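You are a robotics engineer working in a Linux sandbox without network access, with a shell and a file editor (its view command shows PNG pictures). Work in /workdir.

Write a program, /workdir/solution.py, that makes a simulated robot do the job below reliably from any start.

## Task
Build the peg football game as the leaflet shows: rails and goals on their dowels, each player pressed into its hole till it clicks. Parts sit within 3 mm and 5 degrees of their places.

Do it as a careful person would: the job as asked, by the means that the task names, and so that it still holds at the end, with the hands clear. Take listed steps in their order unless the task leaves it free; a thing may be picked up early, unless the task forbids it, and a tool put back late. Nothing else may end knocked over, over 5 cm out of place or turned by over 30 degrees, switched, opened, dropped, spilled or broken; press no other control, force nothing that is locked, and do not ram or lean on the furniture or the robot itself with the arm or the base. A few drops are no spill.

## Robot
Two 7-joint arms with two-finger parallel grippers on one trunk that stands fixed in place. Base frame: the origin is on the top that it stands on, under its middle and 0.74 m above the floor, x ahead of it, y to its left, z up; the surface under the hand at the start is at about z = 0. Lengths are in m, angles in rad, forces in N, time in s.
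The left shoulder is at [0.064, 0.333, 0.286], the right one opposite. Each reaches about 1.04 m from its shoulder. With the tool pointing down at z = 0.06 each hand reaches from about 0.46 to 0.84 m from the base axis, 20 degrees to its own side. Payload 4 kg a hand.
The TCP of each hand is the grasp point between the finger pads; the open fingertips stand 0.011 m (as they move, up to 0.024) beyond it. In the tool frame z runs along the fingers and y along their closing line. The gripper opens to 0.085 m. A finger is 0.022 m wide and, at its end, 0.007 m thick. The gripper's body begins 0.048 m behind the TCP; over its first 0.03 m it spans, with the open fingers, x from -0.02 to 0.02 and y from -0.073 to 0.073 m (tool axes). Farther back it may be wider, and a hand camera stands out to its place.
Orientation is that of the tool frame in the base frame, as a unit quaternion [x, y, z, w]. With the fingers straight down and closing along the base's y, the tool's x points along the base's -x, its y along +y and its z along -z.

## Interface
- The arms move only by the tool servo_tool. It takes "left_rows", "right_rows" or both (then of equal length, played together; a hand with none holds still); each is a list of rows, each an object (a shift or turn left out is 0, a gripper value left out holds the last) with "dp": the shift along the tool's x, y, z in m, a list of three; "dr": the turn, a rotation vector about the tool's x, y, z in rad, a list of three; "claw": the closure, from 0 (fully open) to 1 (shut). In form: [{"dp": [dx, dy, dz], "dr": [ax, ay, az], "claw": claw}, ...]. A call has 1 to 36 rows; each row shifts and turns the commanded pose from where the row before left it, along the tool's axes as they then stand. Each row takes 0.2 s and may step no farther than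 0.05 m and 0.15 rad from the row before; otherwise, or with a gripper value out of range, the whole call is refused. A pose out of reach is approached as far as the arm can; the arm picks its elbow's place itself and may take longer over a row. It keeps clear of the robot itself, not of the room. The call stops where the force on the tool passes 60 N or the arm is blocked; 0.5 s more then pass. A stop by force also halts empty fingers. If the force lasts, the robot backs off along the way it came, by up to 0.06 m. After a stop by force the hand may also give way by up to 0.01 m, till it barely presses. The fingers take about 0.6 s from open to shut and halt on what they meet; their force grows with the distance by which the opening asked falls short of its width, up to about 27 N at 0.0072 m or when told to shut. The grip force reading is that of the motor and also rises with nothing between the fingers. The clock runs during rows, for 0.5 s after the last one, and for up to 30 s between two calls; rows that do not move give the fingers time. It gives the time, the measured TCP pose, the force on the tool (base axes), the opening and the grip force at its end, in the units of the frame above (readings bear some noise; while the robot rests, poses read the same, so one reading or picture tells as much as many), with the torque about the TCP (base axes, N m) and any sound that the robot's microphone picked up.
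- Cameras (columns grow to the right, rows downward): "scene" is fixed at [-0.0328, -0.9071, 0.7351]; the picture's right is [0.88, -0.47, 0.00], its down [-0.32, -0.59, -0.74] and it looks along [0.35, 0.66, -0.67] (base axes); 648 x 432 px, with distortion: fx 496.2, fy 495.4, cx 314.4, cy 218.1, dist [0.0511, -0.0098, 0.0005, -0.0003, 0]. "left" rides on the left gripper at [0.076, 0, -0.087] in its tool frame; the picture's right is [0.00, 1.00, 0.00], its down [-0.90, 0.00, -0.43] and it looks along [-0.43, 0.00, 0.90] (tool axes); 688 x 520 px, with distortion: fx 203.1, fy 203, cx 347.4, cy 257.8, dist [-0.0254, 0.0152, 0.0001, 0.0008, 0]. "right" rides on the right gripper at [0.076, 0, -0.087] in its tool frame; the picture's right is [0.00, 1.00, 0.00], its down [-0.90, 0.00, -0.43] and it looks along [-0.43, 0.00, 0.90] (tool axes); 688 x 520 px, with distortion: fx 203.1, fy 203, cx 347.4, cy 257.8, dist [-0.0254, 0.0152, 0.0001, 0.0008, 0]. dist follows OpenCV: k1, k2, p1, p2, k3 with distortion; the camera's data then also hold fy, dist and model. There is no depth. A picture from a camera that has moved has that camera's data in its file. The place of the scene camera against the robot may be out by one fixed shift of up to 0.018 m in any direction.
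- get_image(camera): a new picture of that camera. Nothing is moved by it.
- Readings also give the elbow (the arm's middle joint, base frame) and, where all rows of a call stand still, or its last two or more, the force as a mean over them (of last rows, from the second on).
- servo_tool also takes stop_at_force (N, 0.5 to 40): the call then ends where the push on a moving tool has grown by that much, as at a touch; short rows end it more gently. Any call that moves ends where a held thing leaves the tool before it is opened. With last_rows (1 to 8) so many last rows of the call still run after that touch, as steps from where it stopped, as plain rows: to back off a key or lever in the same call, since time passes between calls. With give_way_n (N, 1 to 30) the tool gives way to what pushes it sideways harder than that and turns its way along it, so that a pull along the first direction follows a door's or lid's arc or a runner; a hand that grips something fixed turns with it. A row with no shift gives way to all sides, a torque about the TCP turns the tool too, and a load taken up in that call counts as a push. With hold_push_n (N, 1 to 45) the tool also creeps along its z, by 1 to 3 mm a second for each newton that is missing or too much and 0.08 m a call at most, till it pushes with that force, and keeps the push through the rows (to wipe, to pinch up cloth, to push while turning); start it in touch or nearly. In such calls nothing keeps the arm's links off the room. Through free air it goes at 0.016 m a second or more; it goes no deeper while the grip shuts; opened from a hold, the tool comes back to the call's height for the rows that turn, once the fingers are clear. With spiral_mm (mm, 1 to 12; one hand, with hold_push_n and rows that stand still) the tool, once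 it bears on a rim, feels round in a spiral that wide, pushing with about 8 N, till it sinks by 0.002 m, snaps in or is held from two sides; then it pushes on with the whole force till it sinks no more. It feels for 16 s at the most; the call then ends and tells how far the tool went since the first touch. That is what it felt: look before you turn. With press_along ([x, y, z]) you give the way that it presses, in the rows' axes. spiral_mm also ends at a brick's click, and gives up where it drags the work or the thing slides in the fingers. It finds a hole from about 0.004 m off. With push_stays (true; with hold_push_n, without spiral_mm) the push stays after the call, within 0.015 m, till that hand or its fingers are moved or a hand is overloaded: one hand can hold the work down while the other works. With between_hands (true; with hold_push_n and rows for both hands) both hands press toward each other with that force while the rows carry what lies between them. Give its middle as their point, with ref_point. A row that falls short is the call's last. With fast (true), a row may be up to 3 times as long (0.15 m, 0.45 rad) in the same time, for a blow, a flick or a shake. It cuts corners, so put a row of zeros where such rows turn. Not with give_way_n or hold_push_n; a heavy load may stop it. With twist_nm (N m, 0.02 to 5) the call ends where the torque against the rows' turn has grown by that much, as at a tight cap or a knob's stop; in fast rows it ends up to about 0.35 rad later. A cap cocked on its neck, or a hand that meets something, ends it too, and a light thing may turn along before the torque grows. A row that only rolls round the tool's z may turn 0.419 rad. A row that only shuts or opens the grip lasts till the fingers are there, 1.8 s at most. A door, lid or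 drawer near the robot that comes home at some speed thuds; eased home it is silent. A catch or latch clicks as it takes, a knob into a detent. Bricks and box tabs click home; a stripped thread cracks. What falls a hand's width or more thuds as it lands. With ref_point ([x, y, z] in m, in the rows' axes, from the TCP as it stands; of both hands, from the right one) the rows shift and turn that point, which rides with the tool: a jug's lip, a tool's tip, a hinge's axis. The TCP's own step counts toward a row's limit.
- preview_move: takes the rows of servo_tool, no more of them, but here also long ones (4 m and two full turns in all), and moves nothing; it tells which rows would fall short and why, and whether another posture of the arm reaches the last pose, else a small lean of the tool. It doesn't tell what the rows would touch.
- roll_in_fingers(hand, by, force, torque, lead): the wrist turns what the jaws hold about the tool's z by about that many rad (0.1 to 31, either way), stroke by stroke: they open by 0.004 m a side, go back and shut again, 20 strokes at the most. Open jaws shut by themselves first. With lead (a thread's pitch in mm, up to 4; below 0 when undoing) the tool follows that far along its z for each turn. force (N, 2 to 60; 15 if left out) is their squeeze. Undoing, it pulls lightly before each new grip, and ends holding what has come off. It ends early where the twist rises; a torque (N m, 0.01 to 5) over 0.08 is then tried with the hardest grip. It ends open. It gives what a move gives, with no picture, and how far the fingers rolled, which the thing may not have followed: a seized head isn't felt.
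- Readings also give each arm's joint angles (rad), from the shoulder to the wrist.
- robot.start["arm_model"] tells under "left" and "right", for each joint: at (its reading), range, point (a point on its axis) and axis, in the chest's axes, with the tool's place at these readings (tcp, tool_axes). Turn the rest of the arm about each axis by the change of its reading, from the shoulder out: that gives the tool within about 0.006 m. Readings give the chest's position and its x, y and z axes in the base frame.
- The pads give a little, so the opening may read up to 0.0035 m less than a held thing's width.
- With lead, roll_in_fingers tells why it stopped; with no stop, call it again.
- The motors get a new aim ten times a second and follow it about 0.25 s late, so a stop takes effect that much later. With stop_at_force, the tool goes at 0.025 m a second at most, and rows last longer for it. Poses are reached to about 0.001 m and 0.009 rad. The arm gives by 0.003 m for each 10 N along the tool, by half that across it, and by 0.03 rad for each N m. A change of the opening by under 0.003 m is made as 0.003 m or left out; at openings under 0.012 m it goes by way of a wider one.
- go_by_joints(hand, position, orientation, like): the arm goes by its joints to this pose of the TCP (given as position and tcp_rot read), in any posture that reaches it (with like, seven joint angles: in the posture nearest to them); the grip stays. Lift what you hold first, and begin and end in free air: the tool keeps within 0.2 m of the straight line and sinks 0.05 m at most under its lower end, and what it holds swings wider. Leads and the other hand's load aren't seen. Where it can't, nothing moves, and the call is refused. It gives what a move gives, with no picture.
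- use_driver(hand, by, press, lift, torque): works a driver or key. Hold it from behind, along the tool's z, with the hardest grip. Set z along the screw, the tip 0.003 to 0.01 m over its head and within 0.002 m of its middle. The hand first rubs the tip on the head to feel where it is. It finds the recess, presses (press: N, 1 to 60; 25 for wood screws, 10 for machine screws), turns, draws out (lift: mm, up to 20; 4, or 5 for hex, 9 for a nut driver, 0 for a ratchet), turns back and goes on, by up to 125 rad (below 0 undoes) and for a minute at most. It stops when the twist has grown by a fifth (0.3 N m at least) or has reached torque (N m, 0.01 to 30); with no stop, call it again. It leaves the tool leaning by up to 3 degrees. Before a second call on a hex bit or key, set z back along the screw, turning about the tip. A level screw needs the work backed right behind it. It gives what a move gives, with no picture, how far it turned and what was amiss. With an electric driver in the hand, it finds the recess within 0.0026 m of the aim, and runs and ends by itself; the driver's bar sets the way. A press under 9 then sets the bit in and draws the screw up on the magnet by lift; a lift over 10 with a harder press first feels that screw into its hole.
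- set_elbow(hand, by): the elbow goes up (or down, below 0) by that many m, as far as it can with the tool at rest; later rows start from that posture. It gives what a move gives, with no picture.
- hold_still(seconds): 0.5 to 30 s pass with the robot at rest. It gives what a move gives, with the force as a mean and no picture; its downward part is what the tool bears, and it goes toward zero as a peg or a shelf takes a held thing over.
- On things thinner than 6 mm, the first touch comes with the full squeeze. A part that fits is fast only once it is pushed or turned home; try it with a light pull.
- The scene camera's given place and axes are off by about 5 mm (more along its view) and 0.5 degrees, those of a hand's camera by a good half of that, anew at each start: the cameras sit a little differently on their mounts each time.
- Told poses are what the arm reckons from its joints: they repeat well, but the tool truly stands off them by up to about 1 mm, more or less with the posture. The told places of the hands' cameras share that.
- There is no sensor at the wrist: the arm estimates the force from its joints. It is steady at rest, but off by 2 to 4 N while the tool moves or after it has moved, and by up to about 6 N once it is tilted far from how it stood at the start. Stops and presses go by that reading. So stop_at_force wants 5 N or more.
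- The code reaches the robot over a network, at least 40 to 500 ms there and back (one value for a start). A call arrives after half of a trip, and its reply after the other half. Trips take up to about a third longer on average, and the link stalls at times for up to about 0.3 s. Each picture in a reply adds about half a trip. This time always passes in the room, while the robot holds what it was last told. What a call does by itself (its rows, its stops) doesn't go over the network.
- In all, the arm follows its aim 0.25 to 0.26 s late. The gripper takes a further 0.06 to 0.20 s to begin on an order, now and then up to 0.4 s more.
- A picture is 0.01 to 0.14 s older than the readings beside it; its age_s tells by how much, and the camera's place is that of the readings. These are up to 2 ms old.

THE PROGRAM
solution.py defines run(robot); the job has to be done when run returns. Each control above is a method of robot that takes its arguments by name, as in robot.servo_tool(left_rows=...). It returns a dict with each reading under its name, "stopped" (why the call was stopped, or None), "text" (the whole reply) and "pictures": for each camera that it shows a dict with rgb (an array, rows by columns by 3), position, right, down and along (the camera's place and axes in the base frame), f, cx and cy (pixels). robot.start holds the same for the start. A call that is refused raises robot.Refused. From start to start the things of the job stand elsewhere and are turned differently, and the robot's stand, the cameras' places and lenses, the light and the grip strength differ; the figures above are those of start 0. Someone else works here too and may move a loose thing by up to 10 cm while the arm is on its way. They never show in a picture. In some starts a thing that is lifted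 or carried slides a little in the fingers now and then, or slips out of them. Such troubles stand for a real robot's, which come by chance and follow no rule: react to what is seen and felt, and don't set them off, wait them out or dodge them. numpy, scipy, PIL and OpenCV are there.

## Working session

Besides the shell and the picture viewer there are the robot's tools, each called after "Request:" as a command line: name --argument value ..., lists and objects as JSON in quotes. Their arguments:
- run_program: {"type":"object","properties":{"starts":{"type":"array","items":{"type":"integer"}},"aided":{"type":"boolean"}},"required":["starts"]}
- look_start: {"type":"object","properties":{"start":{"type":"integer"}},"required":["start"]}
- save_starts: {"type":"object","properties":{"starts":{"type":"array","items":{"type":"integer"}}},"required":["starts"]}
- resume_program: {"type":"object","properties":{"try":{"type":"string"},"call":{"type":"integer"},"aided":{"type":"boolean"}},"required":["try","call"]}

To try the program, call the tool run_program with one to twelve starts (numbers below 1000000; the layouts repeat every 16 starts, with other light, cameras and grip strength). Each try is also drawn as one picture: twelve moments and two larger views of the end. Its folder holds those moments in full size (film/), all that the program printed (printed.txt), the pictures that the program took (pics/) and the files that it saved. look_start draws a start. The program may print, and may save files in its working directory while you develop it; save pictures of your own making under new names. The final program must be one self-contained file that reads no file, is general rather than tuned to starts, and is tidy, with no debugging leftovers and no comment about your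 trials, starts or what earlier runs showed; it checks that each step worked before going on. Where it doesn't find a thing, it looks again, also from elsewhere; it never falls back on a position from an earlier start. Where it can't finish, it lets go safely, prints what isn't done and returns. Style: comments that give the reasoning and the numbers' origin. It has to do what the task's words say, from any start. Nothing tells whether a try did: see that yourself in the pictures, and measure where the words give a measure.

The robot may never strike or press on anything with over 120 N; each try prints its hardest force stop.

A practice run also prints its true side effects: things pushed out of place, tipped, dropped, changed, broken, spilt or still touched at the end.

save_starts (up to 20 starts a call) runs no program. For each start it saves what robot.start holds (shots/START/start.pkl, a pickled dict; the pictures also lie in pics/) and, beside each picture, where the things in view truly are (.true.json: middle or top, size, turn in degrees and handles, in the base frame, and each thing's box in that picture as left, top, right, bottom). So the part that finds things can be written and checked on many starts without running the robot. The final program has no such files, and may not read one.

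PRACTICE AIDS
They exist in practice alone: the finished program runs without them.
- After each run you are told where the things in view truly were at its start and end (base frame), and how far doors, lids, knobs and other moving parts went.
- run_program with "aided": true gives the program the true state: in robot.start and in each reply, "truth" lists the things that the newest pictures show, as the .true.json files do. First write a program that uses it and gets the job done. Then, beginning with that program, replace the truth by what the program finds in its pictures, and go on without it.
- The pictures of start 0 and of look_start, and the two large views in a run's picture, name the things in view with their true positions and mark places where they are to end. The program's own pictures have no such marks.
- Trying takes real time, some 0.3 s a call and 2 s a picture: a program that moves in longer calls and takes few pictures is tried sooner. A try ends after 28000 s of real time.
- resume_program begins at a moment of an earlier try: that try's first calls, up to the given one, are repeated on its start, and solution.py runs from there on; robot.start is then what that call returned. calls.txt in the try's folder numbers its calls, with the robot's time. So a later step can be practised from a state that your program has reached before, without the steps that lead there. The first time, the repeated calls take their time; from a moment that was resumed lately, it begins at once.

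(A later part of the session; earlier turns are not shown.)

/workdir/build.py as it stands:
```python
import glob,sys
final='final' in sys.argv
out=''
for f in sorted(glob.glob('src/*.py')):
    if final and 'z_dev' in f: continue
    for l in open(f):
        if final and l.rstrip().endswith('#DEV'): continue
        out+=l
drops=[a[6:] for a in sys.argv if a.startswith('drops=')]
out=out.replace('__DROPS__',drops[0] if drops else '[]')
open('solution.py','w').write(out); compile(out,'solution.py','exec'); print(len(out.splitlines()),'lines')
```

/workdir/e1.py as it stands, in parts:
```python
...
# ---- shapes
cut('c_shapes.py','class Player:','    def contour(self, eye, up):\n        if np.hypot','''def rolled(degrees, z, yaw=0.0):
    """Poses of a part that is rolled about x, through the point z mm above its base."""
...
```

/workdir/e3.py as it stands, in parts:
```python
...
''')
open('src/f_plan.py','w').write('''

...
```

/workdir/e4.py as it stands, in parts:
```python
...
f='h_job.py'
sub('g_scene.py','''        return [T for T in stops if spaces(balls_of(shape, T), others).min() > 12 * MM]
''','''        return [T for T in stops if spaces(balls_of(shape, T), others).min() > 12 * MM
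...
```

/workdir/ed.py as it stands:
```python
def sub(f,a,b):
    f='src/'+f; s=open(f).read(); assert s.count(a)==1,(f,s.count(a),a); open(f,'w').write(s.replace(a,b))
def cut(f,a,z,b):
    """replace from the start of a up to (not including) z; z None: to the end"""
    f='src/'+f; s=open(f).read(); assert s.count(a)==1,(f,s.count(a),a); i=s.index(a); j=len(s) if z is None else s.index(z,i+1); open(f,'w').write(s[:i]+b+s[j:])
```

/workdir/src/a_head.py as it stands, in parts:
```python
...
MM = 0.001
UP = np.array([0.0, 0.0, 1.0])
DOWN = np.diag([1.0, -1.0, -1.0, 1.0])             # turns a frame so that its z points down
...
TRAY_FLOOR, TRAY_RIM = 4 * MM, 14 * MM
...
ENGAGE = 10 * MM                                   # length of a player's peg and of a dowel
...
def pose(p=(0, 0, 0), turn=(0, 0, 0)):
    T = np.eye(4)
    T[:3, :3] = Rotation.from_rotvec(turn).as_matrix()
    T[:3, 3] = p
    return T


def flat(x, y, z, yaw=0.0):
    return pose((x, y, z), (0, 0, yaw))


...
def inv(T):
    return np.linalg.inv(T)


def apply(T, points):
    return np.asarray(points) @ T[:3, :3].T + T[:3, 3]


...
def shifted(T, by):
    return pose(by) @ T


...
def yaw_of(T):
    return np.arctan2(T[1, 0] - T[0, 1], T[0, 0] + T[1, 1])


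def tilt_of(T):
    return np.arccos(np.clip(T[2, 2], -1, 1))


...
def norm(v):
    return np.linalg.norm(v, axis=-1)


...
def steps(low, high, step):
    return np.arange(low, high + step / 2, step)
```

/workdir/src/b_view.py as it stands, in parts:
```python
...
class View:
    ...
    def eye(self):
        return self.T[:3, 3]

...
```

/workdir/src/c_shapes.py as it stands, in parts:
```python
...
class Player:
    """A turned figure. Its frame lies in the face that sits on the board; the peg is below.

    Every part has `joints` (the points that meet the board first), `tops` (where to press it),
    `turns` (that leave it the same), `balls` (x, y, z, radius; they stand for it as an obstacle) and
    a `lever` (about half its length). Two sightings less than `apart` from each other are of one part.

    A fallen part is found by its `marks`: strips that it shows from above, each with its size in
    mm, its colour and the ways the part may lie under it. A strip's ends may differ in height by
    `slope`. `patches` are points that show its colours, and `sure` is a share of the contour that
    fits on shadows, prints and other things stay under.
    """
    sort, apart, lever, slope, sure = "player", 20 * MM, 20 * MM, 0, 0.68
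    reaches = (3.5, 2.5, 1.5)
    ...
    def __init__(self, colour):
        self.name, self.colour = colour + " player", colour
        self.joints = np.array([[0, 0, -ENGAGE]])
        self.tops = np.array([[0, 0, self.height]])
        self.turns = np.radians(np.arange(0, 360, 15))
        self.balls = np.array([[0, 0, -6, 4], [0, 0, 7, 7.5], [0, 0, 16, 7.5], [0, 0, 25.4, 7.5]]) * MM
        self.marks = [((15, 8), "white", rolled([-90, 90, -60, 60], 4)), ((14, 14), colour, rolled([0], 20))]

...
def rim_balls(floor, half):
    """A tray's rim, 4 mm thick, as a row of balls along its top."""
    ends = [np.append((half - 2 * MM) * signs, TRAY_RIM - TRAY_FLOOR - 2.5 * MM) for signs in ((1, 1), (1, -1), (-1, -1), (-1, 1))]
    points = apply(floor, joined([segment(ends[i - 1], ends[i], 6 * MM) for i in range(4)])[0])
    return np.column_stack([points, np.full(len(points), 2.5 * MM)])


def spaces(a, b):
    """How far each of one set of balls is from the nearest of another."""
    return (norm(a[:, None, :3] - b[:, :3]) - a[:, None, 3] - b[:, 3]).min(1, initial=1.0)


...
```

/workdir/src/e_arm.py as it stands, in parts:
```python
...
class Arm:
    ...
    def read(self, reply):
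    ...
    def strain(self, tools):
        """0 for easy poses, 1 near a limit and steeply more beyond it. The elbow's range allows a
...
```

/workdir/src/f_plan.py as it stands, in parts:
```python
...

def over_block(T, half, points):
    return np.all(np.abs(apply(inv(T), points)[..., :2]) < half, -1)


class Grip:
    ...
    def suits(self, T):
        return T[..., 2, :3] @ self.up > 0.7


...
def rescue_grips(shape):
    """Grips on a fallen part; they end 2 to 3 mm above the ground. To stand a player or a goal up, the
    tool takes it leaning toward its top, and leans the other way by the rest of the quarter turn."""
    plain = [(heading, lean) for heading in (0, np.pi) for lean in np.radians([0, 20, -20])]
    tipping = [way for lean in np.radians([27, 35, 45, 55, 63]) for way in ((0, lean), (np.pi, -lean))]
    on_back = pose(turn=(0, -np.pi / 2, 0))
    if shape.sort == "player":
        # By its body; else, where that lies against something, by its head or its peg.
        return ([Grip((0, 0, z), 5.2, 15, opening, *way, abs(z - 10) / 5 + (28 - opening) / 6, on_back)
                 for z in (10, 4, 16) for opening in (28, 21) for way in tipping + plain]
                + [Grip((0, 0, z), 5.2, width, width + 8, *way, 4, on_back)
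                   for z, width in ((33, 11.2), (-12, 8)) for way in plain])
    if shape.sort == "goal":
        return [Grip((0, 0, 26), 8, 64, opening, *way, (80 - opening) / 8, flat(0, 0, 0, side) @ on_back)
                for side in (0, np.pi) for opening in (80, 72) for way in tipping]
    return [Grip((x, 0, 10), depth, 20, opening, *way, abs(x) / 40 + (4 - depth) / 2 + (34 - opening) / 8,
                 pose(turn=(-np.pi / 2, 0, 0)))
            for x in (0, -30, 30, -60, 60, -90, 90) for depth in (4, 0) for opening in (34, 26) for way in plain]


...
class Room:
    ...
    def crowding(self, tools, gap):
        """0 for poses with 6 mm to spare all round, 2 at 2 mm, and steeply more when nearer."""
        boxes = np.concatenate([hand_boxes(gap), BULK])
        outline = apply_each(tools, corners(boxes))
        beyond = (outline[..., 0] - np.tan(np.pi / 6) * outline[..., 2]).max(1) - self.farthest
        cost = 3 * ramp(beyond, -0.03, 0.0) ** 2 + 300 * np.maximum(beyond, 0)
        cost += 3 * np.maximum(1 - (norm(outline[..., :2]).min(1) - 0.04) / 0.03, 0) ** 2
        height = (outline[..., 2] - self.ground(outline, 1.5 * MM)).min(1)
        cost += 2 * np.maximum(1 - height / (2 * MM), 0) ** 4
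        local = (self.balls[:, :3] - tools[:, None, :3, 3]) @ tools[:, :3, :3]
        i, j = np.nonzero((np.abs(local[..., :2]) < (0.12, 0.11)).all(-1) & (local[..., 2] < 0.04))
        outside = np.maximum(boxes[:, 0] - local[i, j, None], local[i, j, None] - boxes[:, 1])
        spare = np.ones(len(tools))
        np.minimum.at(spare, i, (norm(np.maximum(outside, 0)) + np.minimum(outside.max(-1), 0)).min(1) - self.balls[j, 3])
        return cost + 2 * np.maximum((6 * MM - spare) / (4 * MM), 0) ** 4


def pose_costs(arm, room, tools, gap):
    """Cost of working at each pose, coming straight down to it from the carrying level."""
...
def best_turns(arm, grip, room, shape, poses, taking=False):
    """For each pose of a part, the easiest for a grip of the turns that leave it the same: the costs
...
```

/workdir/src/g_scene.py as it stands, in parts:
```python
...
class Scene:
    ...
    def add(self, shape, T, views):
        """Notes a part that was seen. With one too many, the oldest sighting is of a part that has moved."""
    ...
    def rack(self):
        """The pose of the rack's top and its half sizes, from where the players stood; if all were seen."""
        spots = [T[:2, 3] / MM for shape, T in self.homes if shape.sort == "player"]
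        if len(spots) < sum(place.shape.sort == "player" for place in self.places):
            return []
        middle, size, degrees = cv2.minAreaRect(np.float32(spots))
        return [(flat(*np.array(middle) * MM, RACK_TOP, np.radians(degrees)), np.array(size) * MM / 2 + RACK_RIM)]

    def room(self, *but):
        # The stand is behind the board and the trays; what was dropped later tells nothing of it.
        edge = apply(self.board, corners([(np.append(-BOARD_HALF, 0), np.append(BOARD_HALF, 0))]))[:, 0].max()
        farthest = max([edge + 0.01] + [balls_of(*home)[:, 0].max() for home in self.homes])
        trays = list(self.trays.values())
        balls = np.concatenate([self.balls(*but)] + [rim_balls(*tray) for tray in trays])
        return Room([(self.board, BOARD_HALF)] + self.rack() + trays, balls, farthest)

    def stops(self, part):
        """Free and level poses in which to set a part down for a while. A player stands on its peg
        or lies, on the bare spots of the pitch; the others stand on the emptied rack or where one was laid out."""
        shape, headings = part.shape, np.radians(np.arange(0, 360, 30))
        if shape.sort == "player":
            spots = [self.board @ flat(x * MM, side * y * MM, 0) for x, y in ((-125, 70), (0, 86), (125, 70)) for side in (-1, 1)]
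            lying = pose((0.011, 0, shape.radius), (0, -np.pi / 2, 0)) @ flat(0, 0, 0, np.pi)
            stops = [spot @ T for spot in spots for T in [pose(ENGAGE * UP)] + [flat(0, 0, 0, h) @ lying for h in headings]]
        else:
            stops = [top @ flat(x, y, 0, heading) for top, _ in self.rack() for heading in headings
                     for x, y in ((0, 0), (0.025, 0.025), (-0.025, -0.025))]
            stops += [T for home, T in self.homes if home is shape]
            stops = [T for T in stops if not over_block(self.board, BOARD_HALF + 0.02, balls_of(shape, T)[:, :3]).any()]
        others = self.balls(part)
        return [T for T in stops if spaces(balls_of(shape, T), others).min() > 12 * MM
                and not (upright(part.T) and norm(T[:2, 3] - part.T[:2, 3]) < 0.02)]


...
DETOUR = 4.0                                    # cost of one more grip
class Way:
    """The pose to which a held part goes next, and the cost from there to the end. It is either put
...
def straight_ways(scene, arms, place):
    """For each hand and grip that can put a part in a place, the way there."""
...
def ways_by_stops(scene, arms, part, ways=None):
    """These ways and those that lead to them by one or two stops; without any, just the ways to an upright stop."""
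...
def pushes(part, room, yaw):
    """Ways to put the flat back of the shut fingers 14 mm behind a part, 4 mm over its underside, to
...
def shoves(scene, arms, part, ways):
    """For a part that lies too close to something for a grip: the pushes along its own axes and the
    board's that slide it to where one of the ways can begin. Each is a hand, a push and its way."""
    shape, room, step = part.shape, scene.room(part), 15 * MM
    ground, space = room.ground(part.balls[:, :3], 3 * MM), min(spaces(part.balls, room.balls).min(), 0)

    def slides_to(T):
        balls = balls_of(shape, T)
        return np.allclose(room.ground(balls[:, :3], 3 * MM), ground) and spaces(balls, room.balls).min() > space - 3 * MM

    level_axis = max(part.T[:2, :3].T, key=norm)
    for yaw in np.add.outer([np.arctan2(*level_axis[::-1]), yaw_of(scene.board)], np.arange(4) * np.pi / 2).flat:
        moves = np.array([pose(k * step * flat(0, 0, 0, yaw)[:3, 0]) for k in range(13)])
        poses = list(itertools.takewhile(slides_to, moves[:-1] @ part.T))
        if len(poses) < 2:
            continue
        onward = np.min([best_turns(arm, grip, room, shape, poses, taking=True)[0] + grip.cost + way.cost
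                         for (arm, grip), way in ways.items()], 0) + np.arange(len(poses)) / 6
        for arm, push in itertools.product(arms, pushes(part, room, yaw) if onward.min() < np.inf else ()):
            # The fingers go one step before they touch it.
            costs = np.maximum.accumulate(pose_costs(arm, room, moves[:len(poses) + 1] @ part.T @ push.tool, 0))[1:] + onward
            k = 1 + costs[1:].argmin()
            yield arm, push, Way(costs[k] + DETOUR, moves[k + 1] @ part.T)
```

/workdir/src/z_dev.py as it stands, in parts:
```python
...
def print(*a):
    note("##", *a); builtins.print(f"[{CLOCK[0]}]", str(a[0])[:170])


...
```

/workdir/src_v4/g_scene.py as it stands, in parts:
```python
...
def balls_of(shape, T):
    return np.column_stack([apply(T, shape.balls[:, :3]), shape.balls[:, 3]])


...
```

```bash
cd /workdir && python3 - <<'E'
from ed import *
sub('g_scene.py','    def room(self, *but):\n','    def room(self, *but, give=0.0):\n')
sub('g_scene.py','[rim_balls(*tray) for tray in trays])','[rim_balls(*tray) - (0, 0, 0, give) for tray in trays])')
cut('g_scene.py','''    shape, room, step = part.shape, scene.room(part), 15 * MM''',None,'''    shape, room = part.shape, scene.room(part)
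    loose_trays = scene.room(part, give=6 * MM)         # fingers that brush along a tray ease it aside
    ground, space = room.ground(part.balls[:, :3], 3 * MM), min(spaces(part.balls, room.balls).min(), 0)

    def slides_to(T):
        balls = balls_of(shape, T)
        return (np.abs(room.ground(balls[:, :3], 3 * MM) - ground).max() < TRAY_FLOOR + MM
                and spaces(balls, room.balls).min() > space - 3 * MM)

    level_axis = max(part.T[:2, :3].T, key=norm)
    for yaw in np.add.outer([np.arctan2(*level_axis[::-1]), yaw_of(scene.board)], np.arange(4) * np.pi / 2).flat:
        path = np.array([shifted(part.T, distance * flat(0, 0, 0, yaw)[:3, 0]) for distance in steps(0, 240, 5) * MM])
        poses = list(itertools.takewhile(slides_to, path[:-3]))[3::3]
        onward = np.min([best_turns(arm, grip, room, shape, poses, taking=True)[0] + grip.cost + way.cost
                         for (arm, grip), way in ways.items()], 0) if poses else [np.inf]
        # The fingers go 15 mm farther than the part, which they do not touch at first.
        ends = path[6::3][:len(poses)]
        for arm, push in itertools.product(arms, pushes(part, room, yaw) if min(onward) < np.inf else ()):
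            costs = np.maximum(pose_costs(arm, loose_trays, ends @ push.tool, 0), pose_costs(arm, room, [part.T @ push.tool], 0))
            costs = np.maximum.accumulate(costs) + onward + np.arange(len(ends)) / 6
            yield arm, push, Way(costs.min() + DETOUR, ends[costs.argmin()])
''')
E
(timeout 570 python3 t13.py player 2 14 15 16 29 30 53 60 61 76 > v/o1.txt 2>&1 & timeout 570 python3 t13.py goal > v/o2.txt 2>&1; wait);  cat v/o1.txt v/o2.txt | sed 's/\. / /g; s/\.\]/]/g; s/  */ /g; s/ gone 0//; s/ player//' | cut -c1-230
```

```text
2 blue [ 276 -392 8] tilt 90: NO PLAN 5s
14 red [ 307 -381 8] tilt 90: [14.3 r SHOVE [105 1] tilt 15] [9.5 l (0, 0, 10) w15/28 tilt 35>55 up] [0.0 l (0, 0, 13) w15/30 tilt 0>0 place] 12s
15 blue [ 342 -252 30] tilt 90: [13.1 r SHOVE [ 9 44] tilt 0] [7.4 r (0, 0, 10) w15/28 tilt 45>45 up] [0.1 r (0, 0, 13) w15/30 tilt 8>8 place] 14s
16 blue [ 312 -386 9] tilt 90: [20.0 r SHOVE [120 1] tilt 15] [15.1 l (0, 0, 10) w15/21 tilt 20>20 lying] [8.1 r (0, 0, 10) w15/28 tilt 45>45 up] [0.1 r (0, 0, 13) w15/30 tilt 8>8 place] 17s
29 red [ 306 -384 8] tilt 90: [20.7 r SHOVE [165 10] tilt 15] [12.3 l (0, 0, 10) w15/28 tilt 35>55 up] [0.0 l (0, 0, 13) w15/30 tilt 0>0 place] 11s
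30 blue [ 294 -382 8] tilt 90: [20.0 r SHOVE [165 10] tilt 15] [13.3 l (0, 0, 4) w15/28 tilt 35>55 up] [0.0 l (0, 0, 13) w15/30 tilt 0>0 place] 14s
53 red [ 295 -294 30] tilt 90: [12.0 r SHOVE [-2 30] tilt 30] [7.5 r (0, 0, 10) w15/28 tilt 45>45 up] [0.0 r (0, 0, 13) w15/30 tilt 0>0 place] 13s
60 red [ 280 -483 22] tilt 90: [16.9 r SHOVE [ -7 -44] tilt 0] [11.3 r (0, 0, 10) w15/28 tilt 0>0 lying] [7.9 l (0, 0, 10) w15/28 tilt 45>45 up] [0.0 l (0, 0, 13) w15/30 tilt 0>0 place] 16s
61 blue [ 319 -223 29] tilt 90: [12.8 r SHOVE [-27 53] tilt 0] [7.4 r (0, 0, 10) w15/28 tilt 45>45 up] [0.0 r (0, 0, 13) w15/30 tilt 0>0 place] 13s
76 blue [189 -88 8] tilt 90: [11.8 r SHOVE [-45 -1] tilt 15] [8.2 l (0, 0, 10) w15/28 tilt 45>45 up] [0.0 l (0, 0, 13) w15/30 tilt 0>0 place] 14s
3 goal [ 437 -511 24] tilt 0: [0.5 r (0, 0, 30) w64/80 tilt 10>10 place] 1s
9 goal [ 405 -474 24] tilt 0: [0.4 r (0, 0, 30) w64/80 tilt 15>15 place] 1s
17 goal [ 347 -196 45] tilt 36: [0.8 r (0, 0, 30) w64/80 tilt 26>10 place] 1s
18 goal [ 346 -412 25] tilt 95: NO PLAN 1s
25 goal [ 407 -462 24] tilt 0: [0.6 r (0, 0, 30) w64/80 tilt 10>10 place] 1s
32 goal [337 -16 20] tilt 179: NO PLAN (other place) 1s
33 goal [ 435 -509 25] tilt 0: [0.4 r (0, 0, 30) w64/80 tilt 10>10 place] 1s
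40 goal [ 351 -402 20] tilt 70: [17.8 r (0, 0, 26) w64/80 tilt 8>63 up] [0.6 r (0, 0, 30) w64/80 tilt 22>22 place] 1s
48 goal [321 -66 43] tilt 1: [0.4 r (0, 0, 30) w64/80 tilt 1>0 place] 1s
49 goal [ 432 -507 24] tilt 1: [1.1 r (0, 0, 30) w64/80 tilt 8>8 place] 1s
56 goal [ 365 -443 29] tilt 6: [2.3 r (0, 0, 30) w64/80 tilt 24>22 place] 1s
62 goal [ 385 -449 28] tilt 6: [0.6 r (0, 0, 30) w64/80 tilt 22>22 place] 1s
70 goal [ 436 -211 25] tilt 0: [1.1 r (0, 0, 30) w64/80 tilt 8>8 place] 1s
78 goal [476 79 14] tilt 98: [24.1 r (0, 0, 26) w64/80 tilt 43>55 up] [0.9 l (0, 0, 30) w64/80 tilt 0>0 place] 6s
79 goal [ 435 -211 25] tilt 0: [1.7 r (0, 0, 30) w64/80 tilt 8>8 place] 1s
85 goal [ 400 -469 25] tilt 0: [1.0 r (0, 0, 30) w64/80 tilt 22>22 place] 1s
```

```bash
cd /workdir && (timeout 570 python3 t13.py 'end rail' > v/o1.txt 2>&1 & timeout 570 python3 t13.py 'side rail' > v/o2.txt 2>&1; wait);  cat v/o1.txt v/o2.txt | sed 's/\. / /g; s/\.\]/]/g; s/  */ /g; s/ gone 0//; s/ player//' | cut -c1-230
```

```text
4 end rail [311 -21 11] tilt 0: [5.8 r SHOVE [-6 45] tilt 0] [1.6 r (-62, 0, 13) w14/28 tilt 8>8 place] 25s
10 end rail [328 -17 11] tilt 0: [12.8 r SHOVE [-89 11] tilt 15] [1.7 r (-62, 0, 13) w14/28 tilt 0>0 place] 35s
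11 end rail [ 310 -201 30] tilt 89: [5.3 r (0, 0, 10) w20/34 tilt 1>45 hand (62, 0, 13) place] 5s
19 end rail [308 67 14] tilt 0: [0.1 r (0, 0, 13) w14/28 tilt 0>0 place] 4s
26 end rail [280 -7 34] tilt 3: [0.0 r (0, 0, 13) w14/28 tilt 3>0 place] 3s
34 end rail [329 23 15] tilt 1: [4.2 r (70, 0, 13) w14/20 tilt 1>0 place] 4s
41 end rail [338 34 12] tilt 89: [7.6 r (0, 0, 10) w20/34 tilt 1>45 hand (70, 0, 13) place] 3s
42 end rail [ 138 -171 32] tilt 1: [3.2 r (70, 0, 13) w14/28 tilt 8>8 place] 3s
50 end rail [312 21 14] tilt 1: [6.7 r (0, 0, 13) w14/28 tilt 30>30 place] 4s
57 end rail [330 86 15] tilt 1: [0.3 r (0, 0, 13) w14/28 tilt 15>15 place] 4s
63 end rail [413 9 19] tilt 89: [7.8 r (60, 0, 10) w20/34 tilt 1>45 hand (62, 0, 13) place] 3s
64 end rail [ 136 -140 37] tilt 53: [8.9 l (0, 0, 10) w20/34 tilt 37>45 hand (62, 0, 13) place] 3s
71 end rail [240 231 8] tilt 86: [7.7 l (-60, 0, 10) w20/34 tilt 4>45 hand (62, 0, 13) place] 4s
72 end rail [297 372 15] tilt 0: [3.7 l (-70, 0, 13) w14/28 tilt 22>22 place] 4s
80 end rail [356 252 28] tilt 3: [2.6 r (0, 0, 13) w14/28 tilt 3>0 place] 4s
86 end rail [310 -13 8] tilt 86: [13.4 r SHOVE [-180 6] tilt 0] [5.3 r (0, 0, 10) w20/34 tilt 4>45 hand (62, 0, 13) place] 13s
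87 end rail [ 307 -364 32] tilt 89: [5.4 r (0, 0, 10) w20/34 tilt 15>48 hand (62, 0, 13) place] 4s
5 side rail [331 134 14] tilt 1: [0.2 r (0, 0, 13) w14/28 tilt 8>8 place] 3s
12 side rail [215 46 18] tilt 87: [5.3 r (0, 0, 10) w20/34 tilt 4>45 hand (55, 0, 13) place] 3s
13 side rail [215 47 18] tilt 88: [5.3 r (0, 0, 10) w20/34 tilt 3>45 hand (55, 0, 13) place] 3s
20 side rail [306 34 26] tilt 81: [5.6 r (-60, 0, 10) w20/34 tilt 11>45 hand (0, 0, 13) place] 3s
21 side rail [374 -72 32] tilt 1: [0.4 r (0, 0, 13) w14/28 tilt 15>15 place] 3s
27 not found
28 side rail [311 173 15] tilt 1: [0.8 r (0, 0, 13) w14/28 tilt 22>22 place] 3s
35 side rail [322 128 12] tilt 87: [5.0 r (0, 0, 10) w20/34 tilt 3>45 hand (55, 0, 13) place] 3s
36 side rail [322 129 12] tilt 89: [5.1 r (0, 0, 10) w20/34 tilt 1>45 hand (55, 0, 13) place] 3s
43 side rail [310 84 19] tilt 3: [0.1 r (0, 0, 13) w14/28 tilt 3>0 place] 3s
44 side rail [324 57 26] tilt 13: [0.2 r (0, 0, 13) w14/28 tilt 13>0 place] 3s
51 side rail [295 108 14] tilt 1: [0.3 r (0, 0, 13) w14/28 tilt 15>15 place] 3s
52 side rail [294 108 15] tilt 2: [0.3 r (0, 0, 13) w14/28 tilt 15>15 place] 3s
58 side rail [334 53 11] tilt 89: [5.1 r (0, 0, 10) w20/34 tilt 1>45 hand (55, 0, 13) place] 3s
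59 side rail [ 191 -177 33] tilt 0: [0.3 r (0, 0, 13) w14/28 tilt 15>15 place] 2s
65 not found
66 side rail [328 182 14] tilt 0: [0.1 r (0, 0, 13) w14/28 tilt 0>0 place] 3s
73 side rail [264 53 53] tilt 8: [0.2 r (0, 0, 13) w14/28 tilt 8>0 place] 4s
74 side rail [301 420 15] tilt 0: [0.8 l (0, 0, 13) w14/28 tilt 8>8 place] 3s
81 side rail [307 407 18] tilt 2: [0.8 l (0, 0, 13) w14/28 tilt 6>8 place] 3s
82 side rail [309 407 19] tilt 2: [0.8 l (0, 0, 13) w14/28 tilt 7>8 place] 3s
88 side rail [ 163 -152 26] tilt 82: [6.4 l (0, 0, 10) w20/34 tilt 10>45 hand (55, 0, 13) place] 3s
89 side rail [333 184 15] tilt 1: [0.4 r (0, 0, 13) w14/28 tilt 15>15 place] 3s
```

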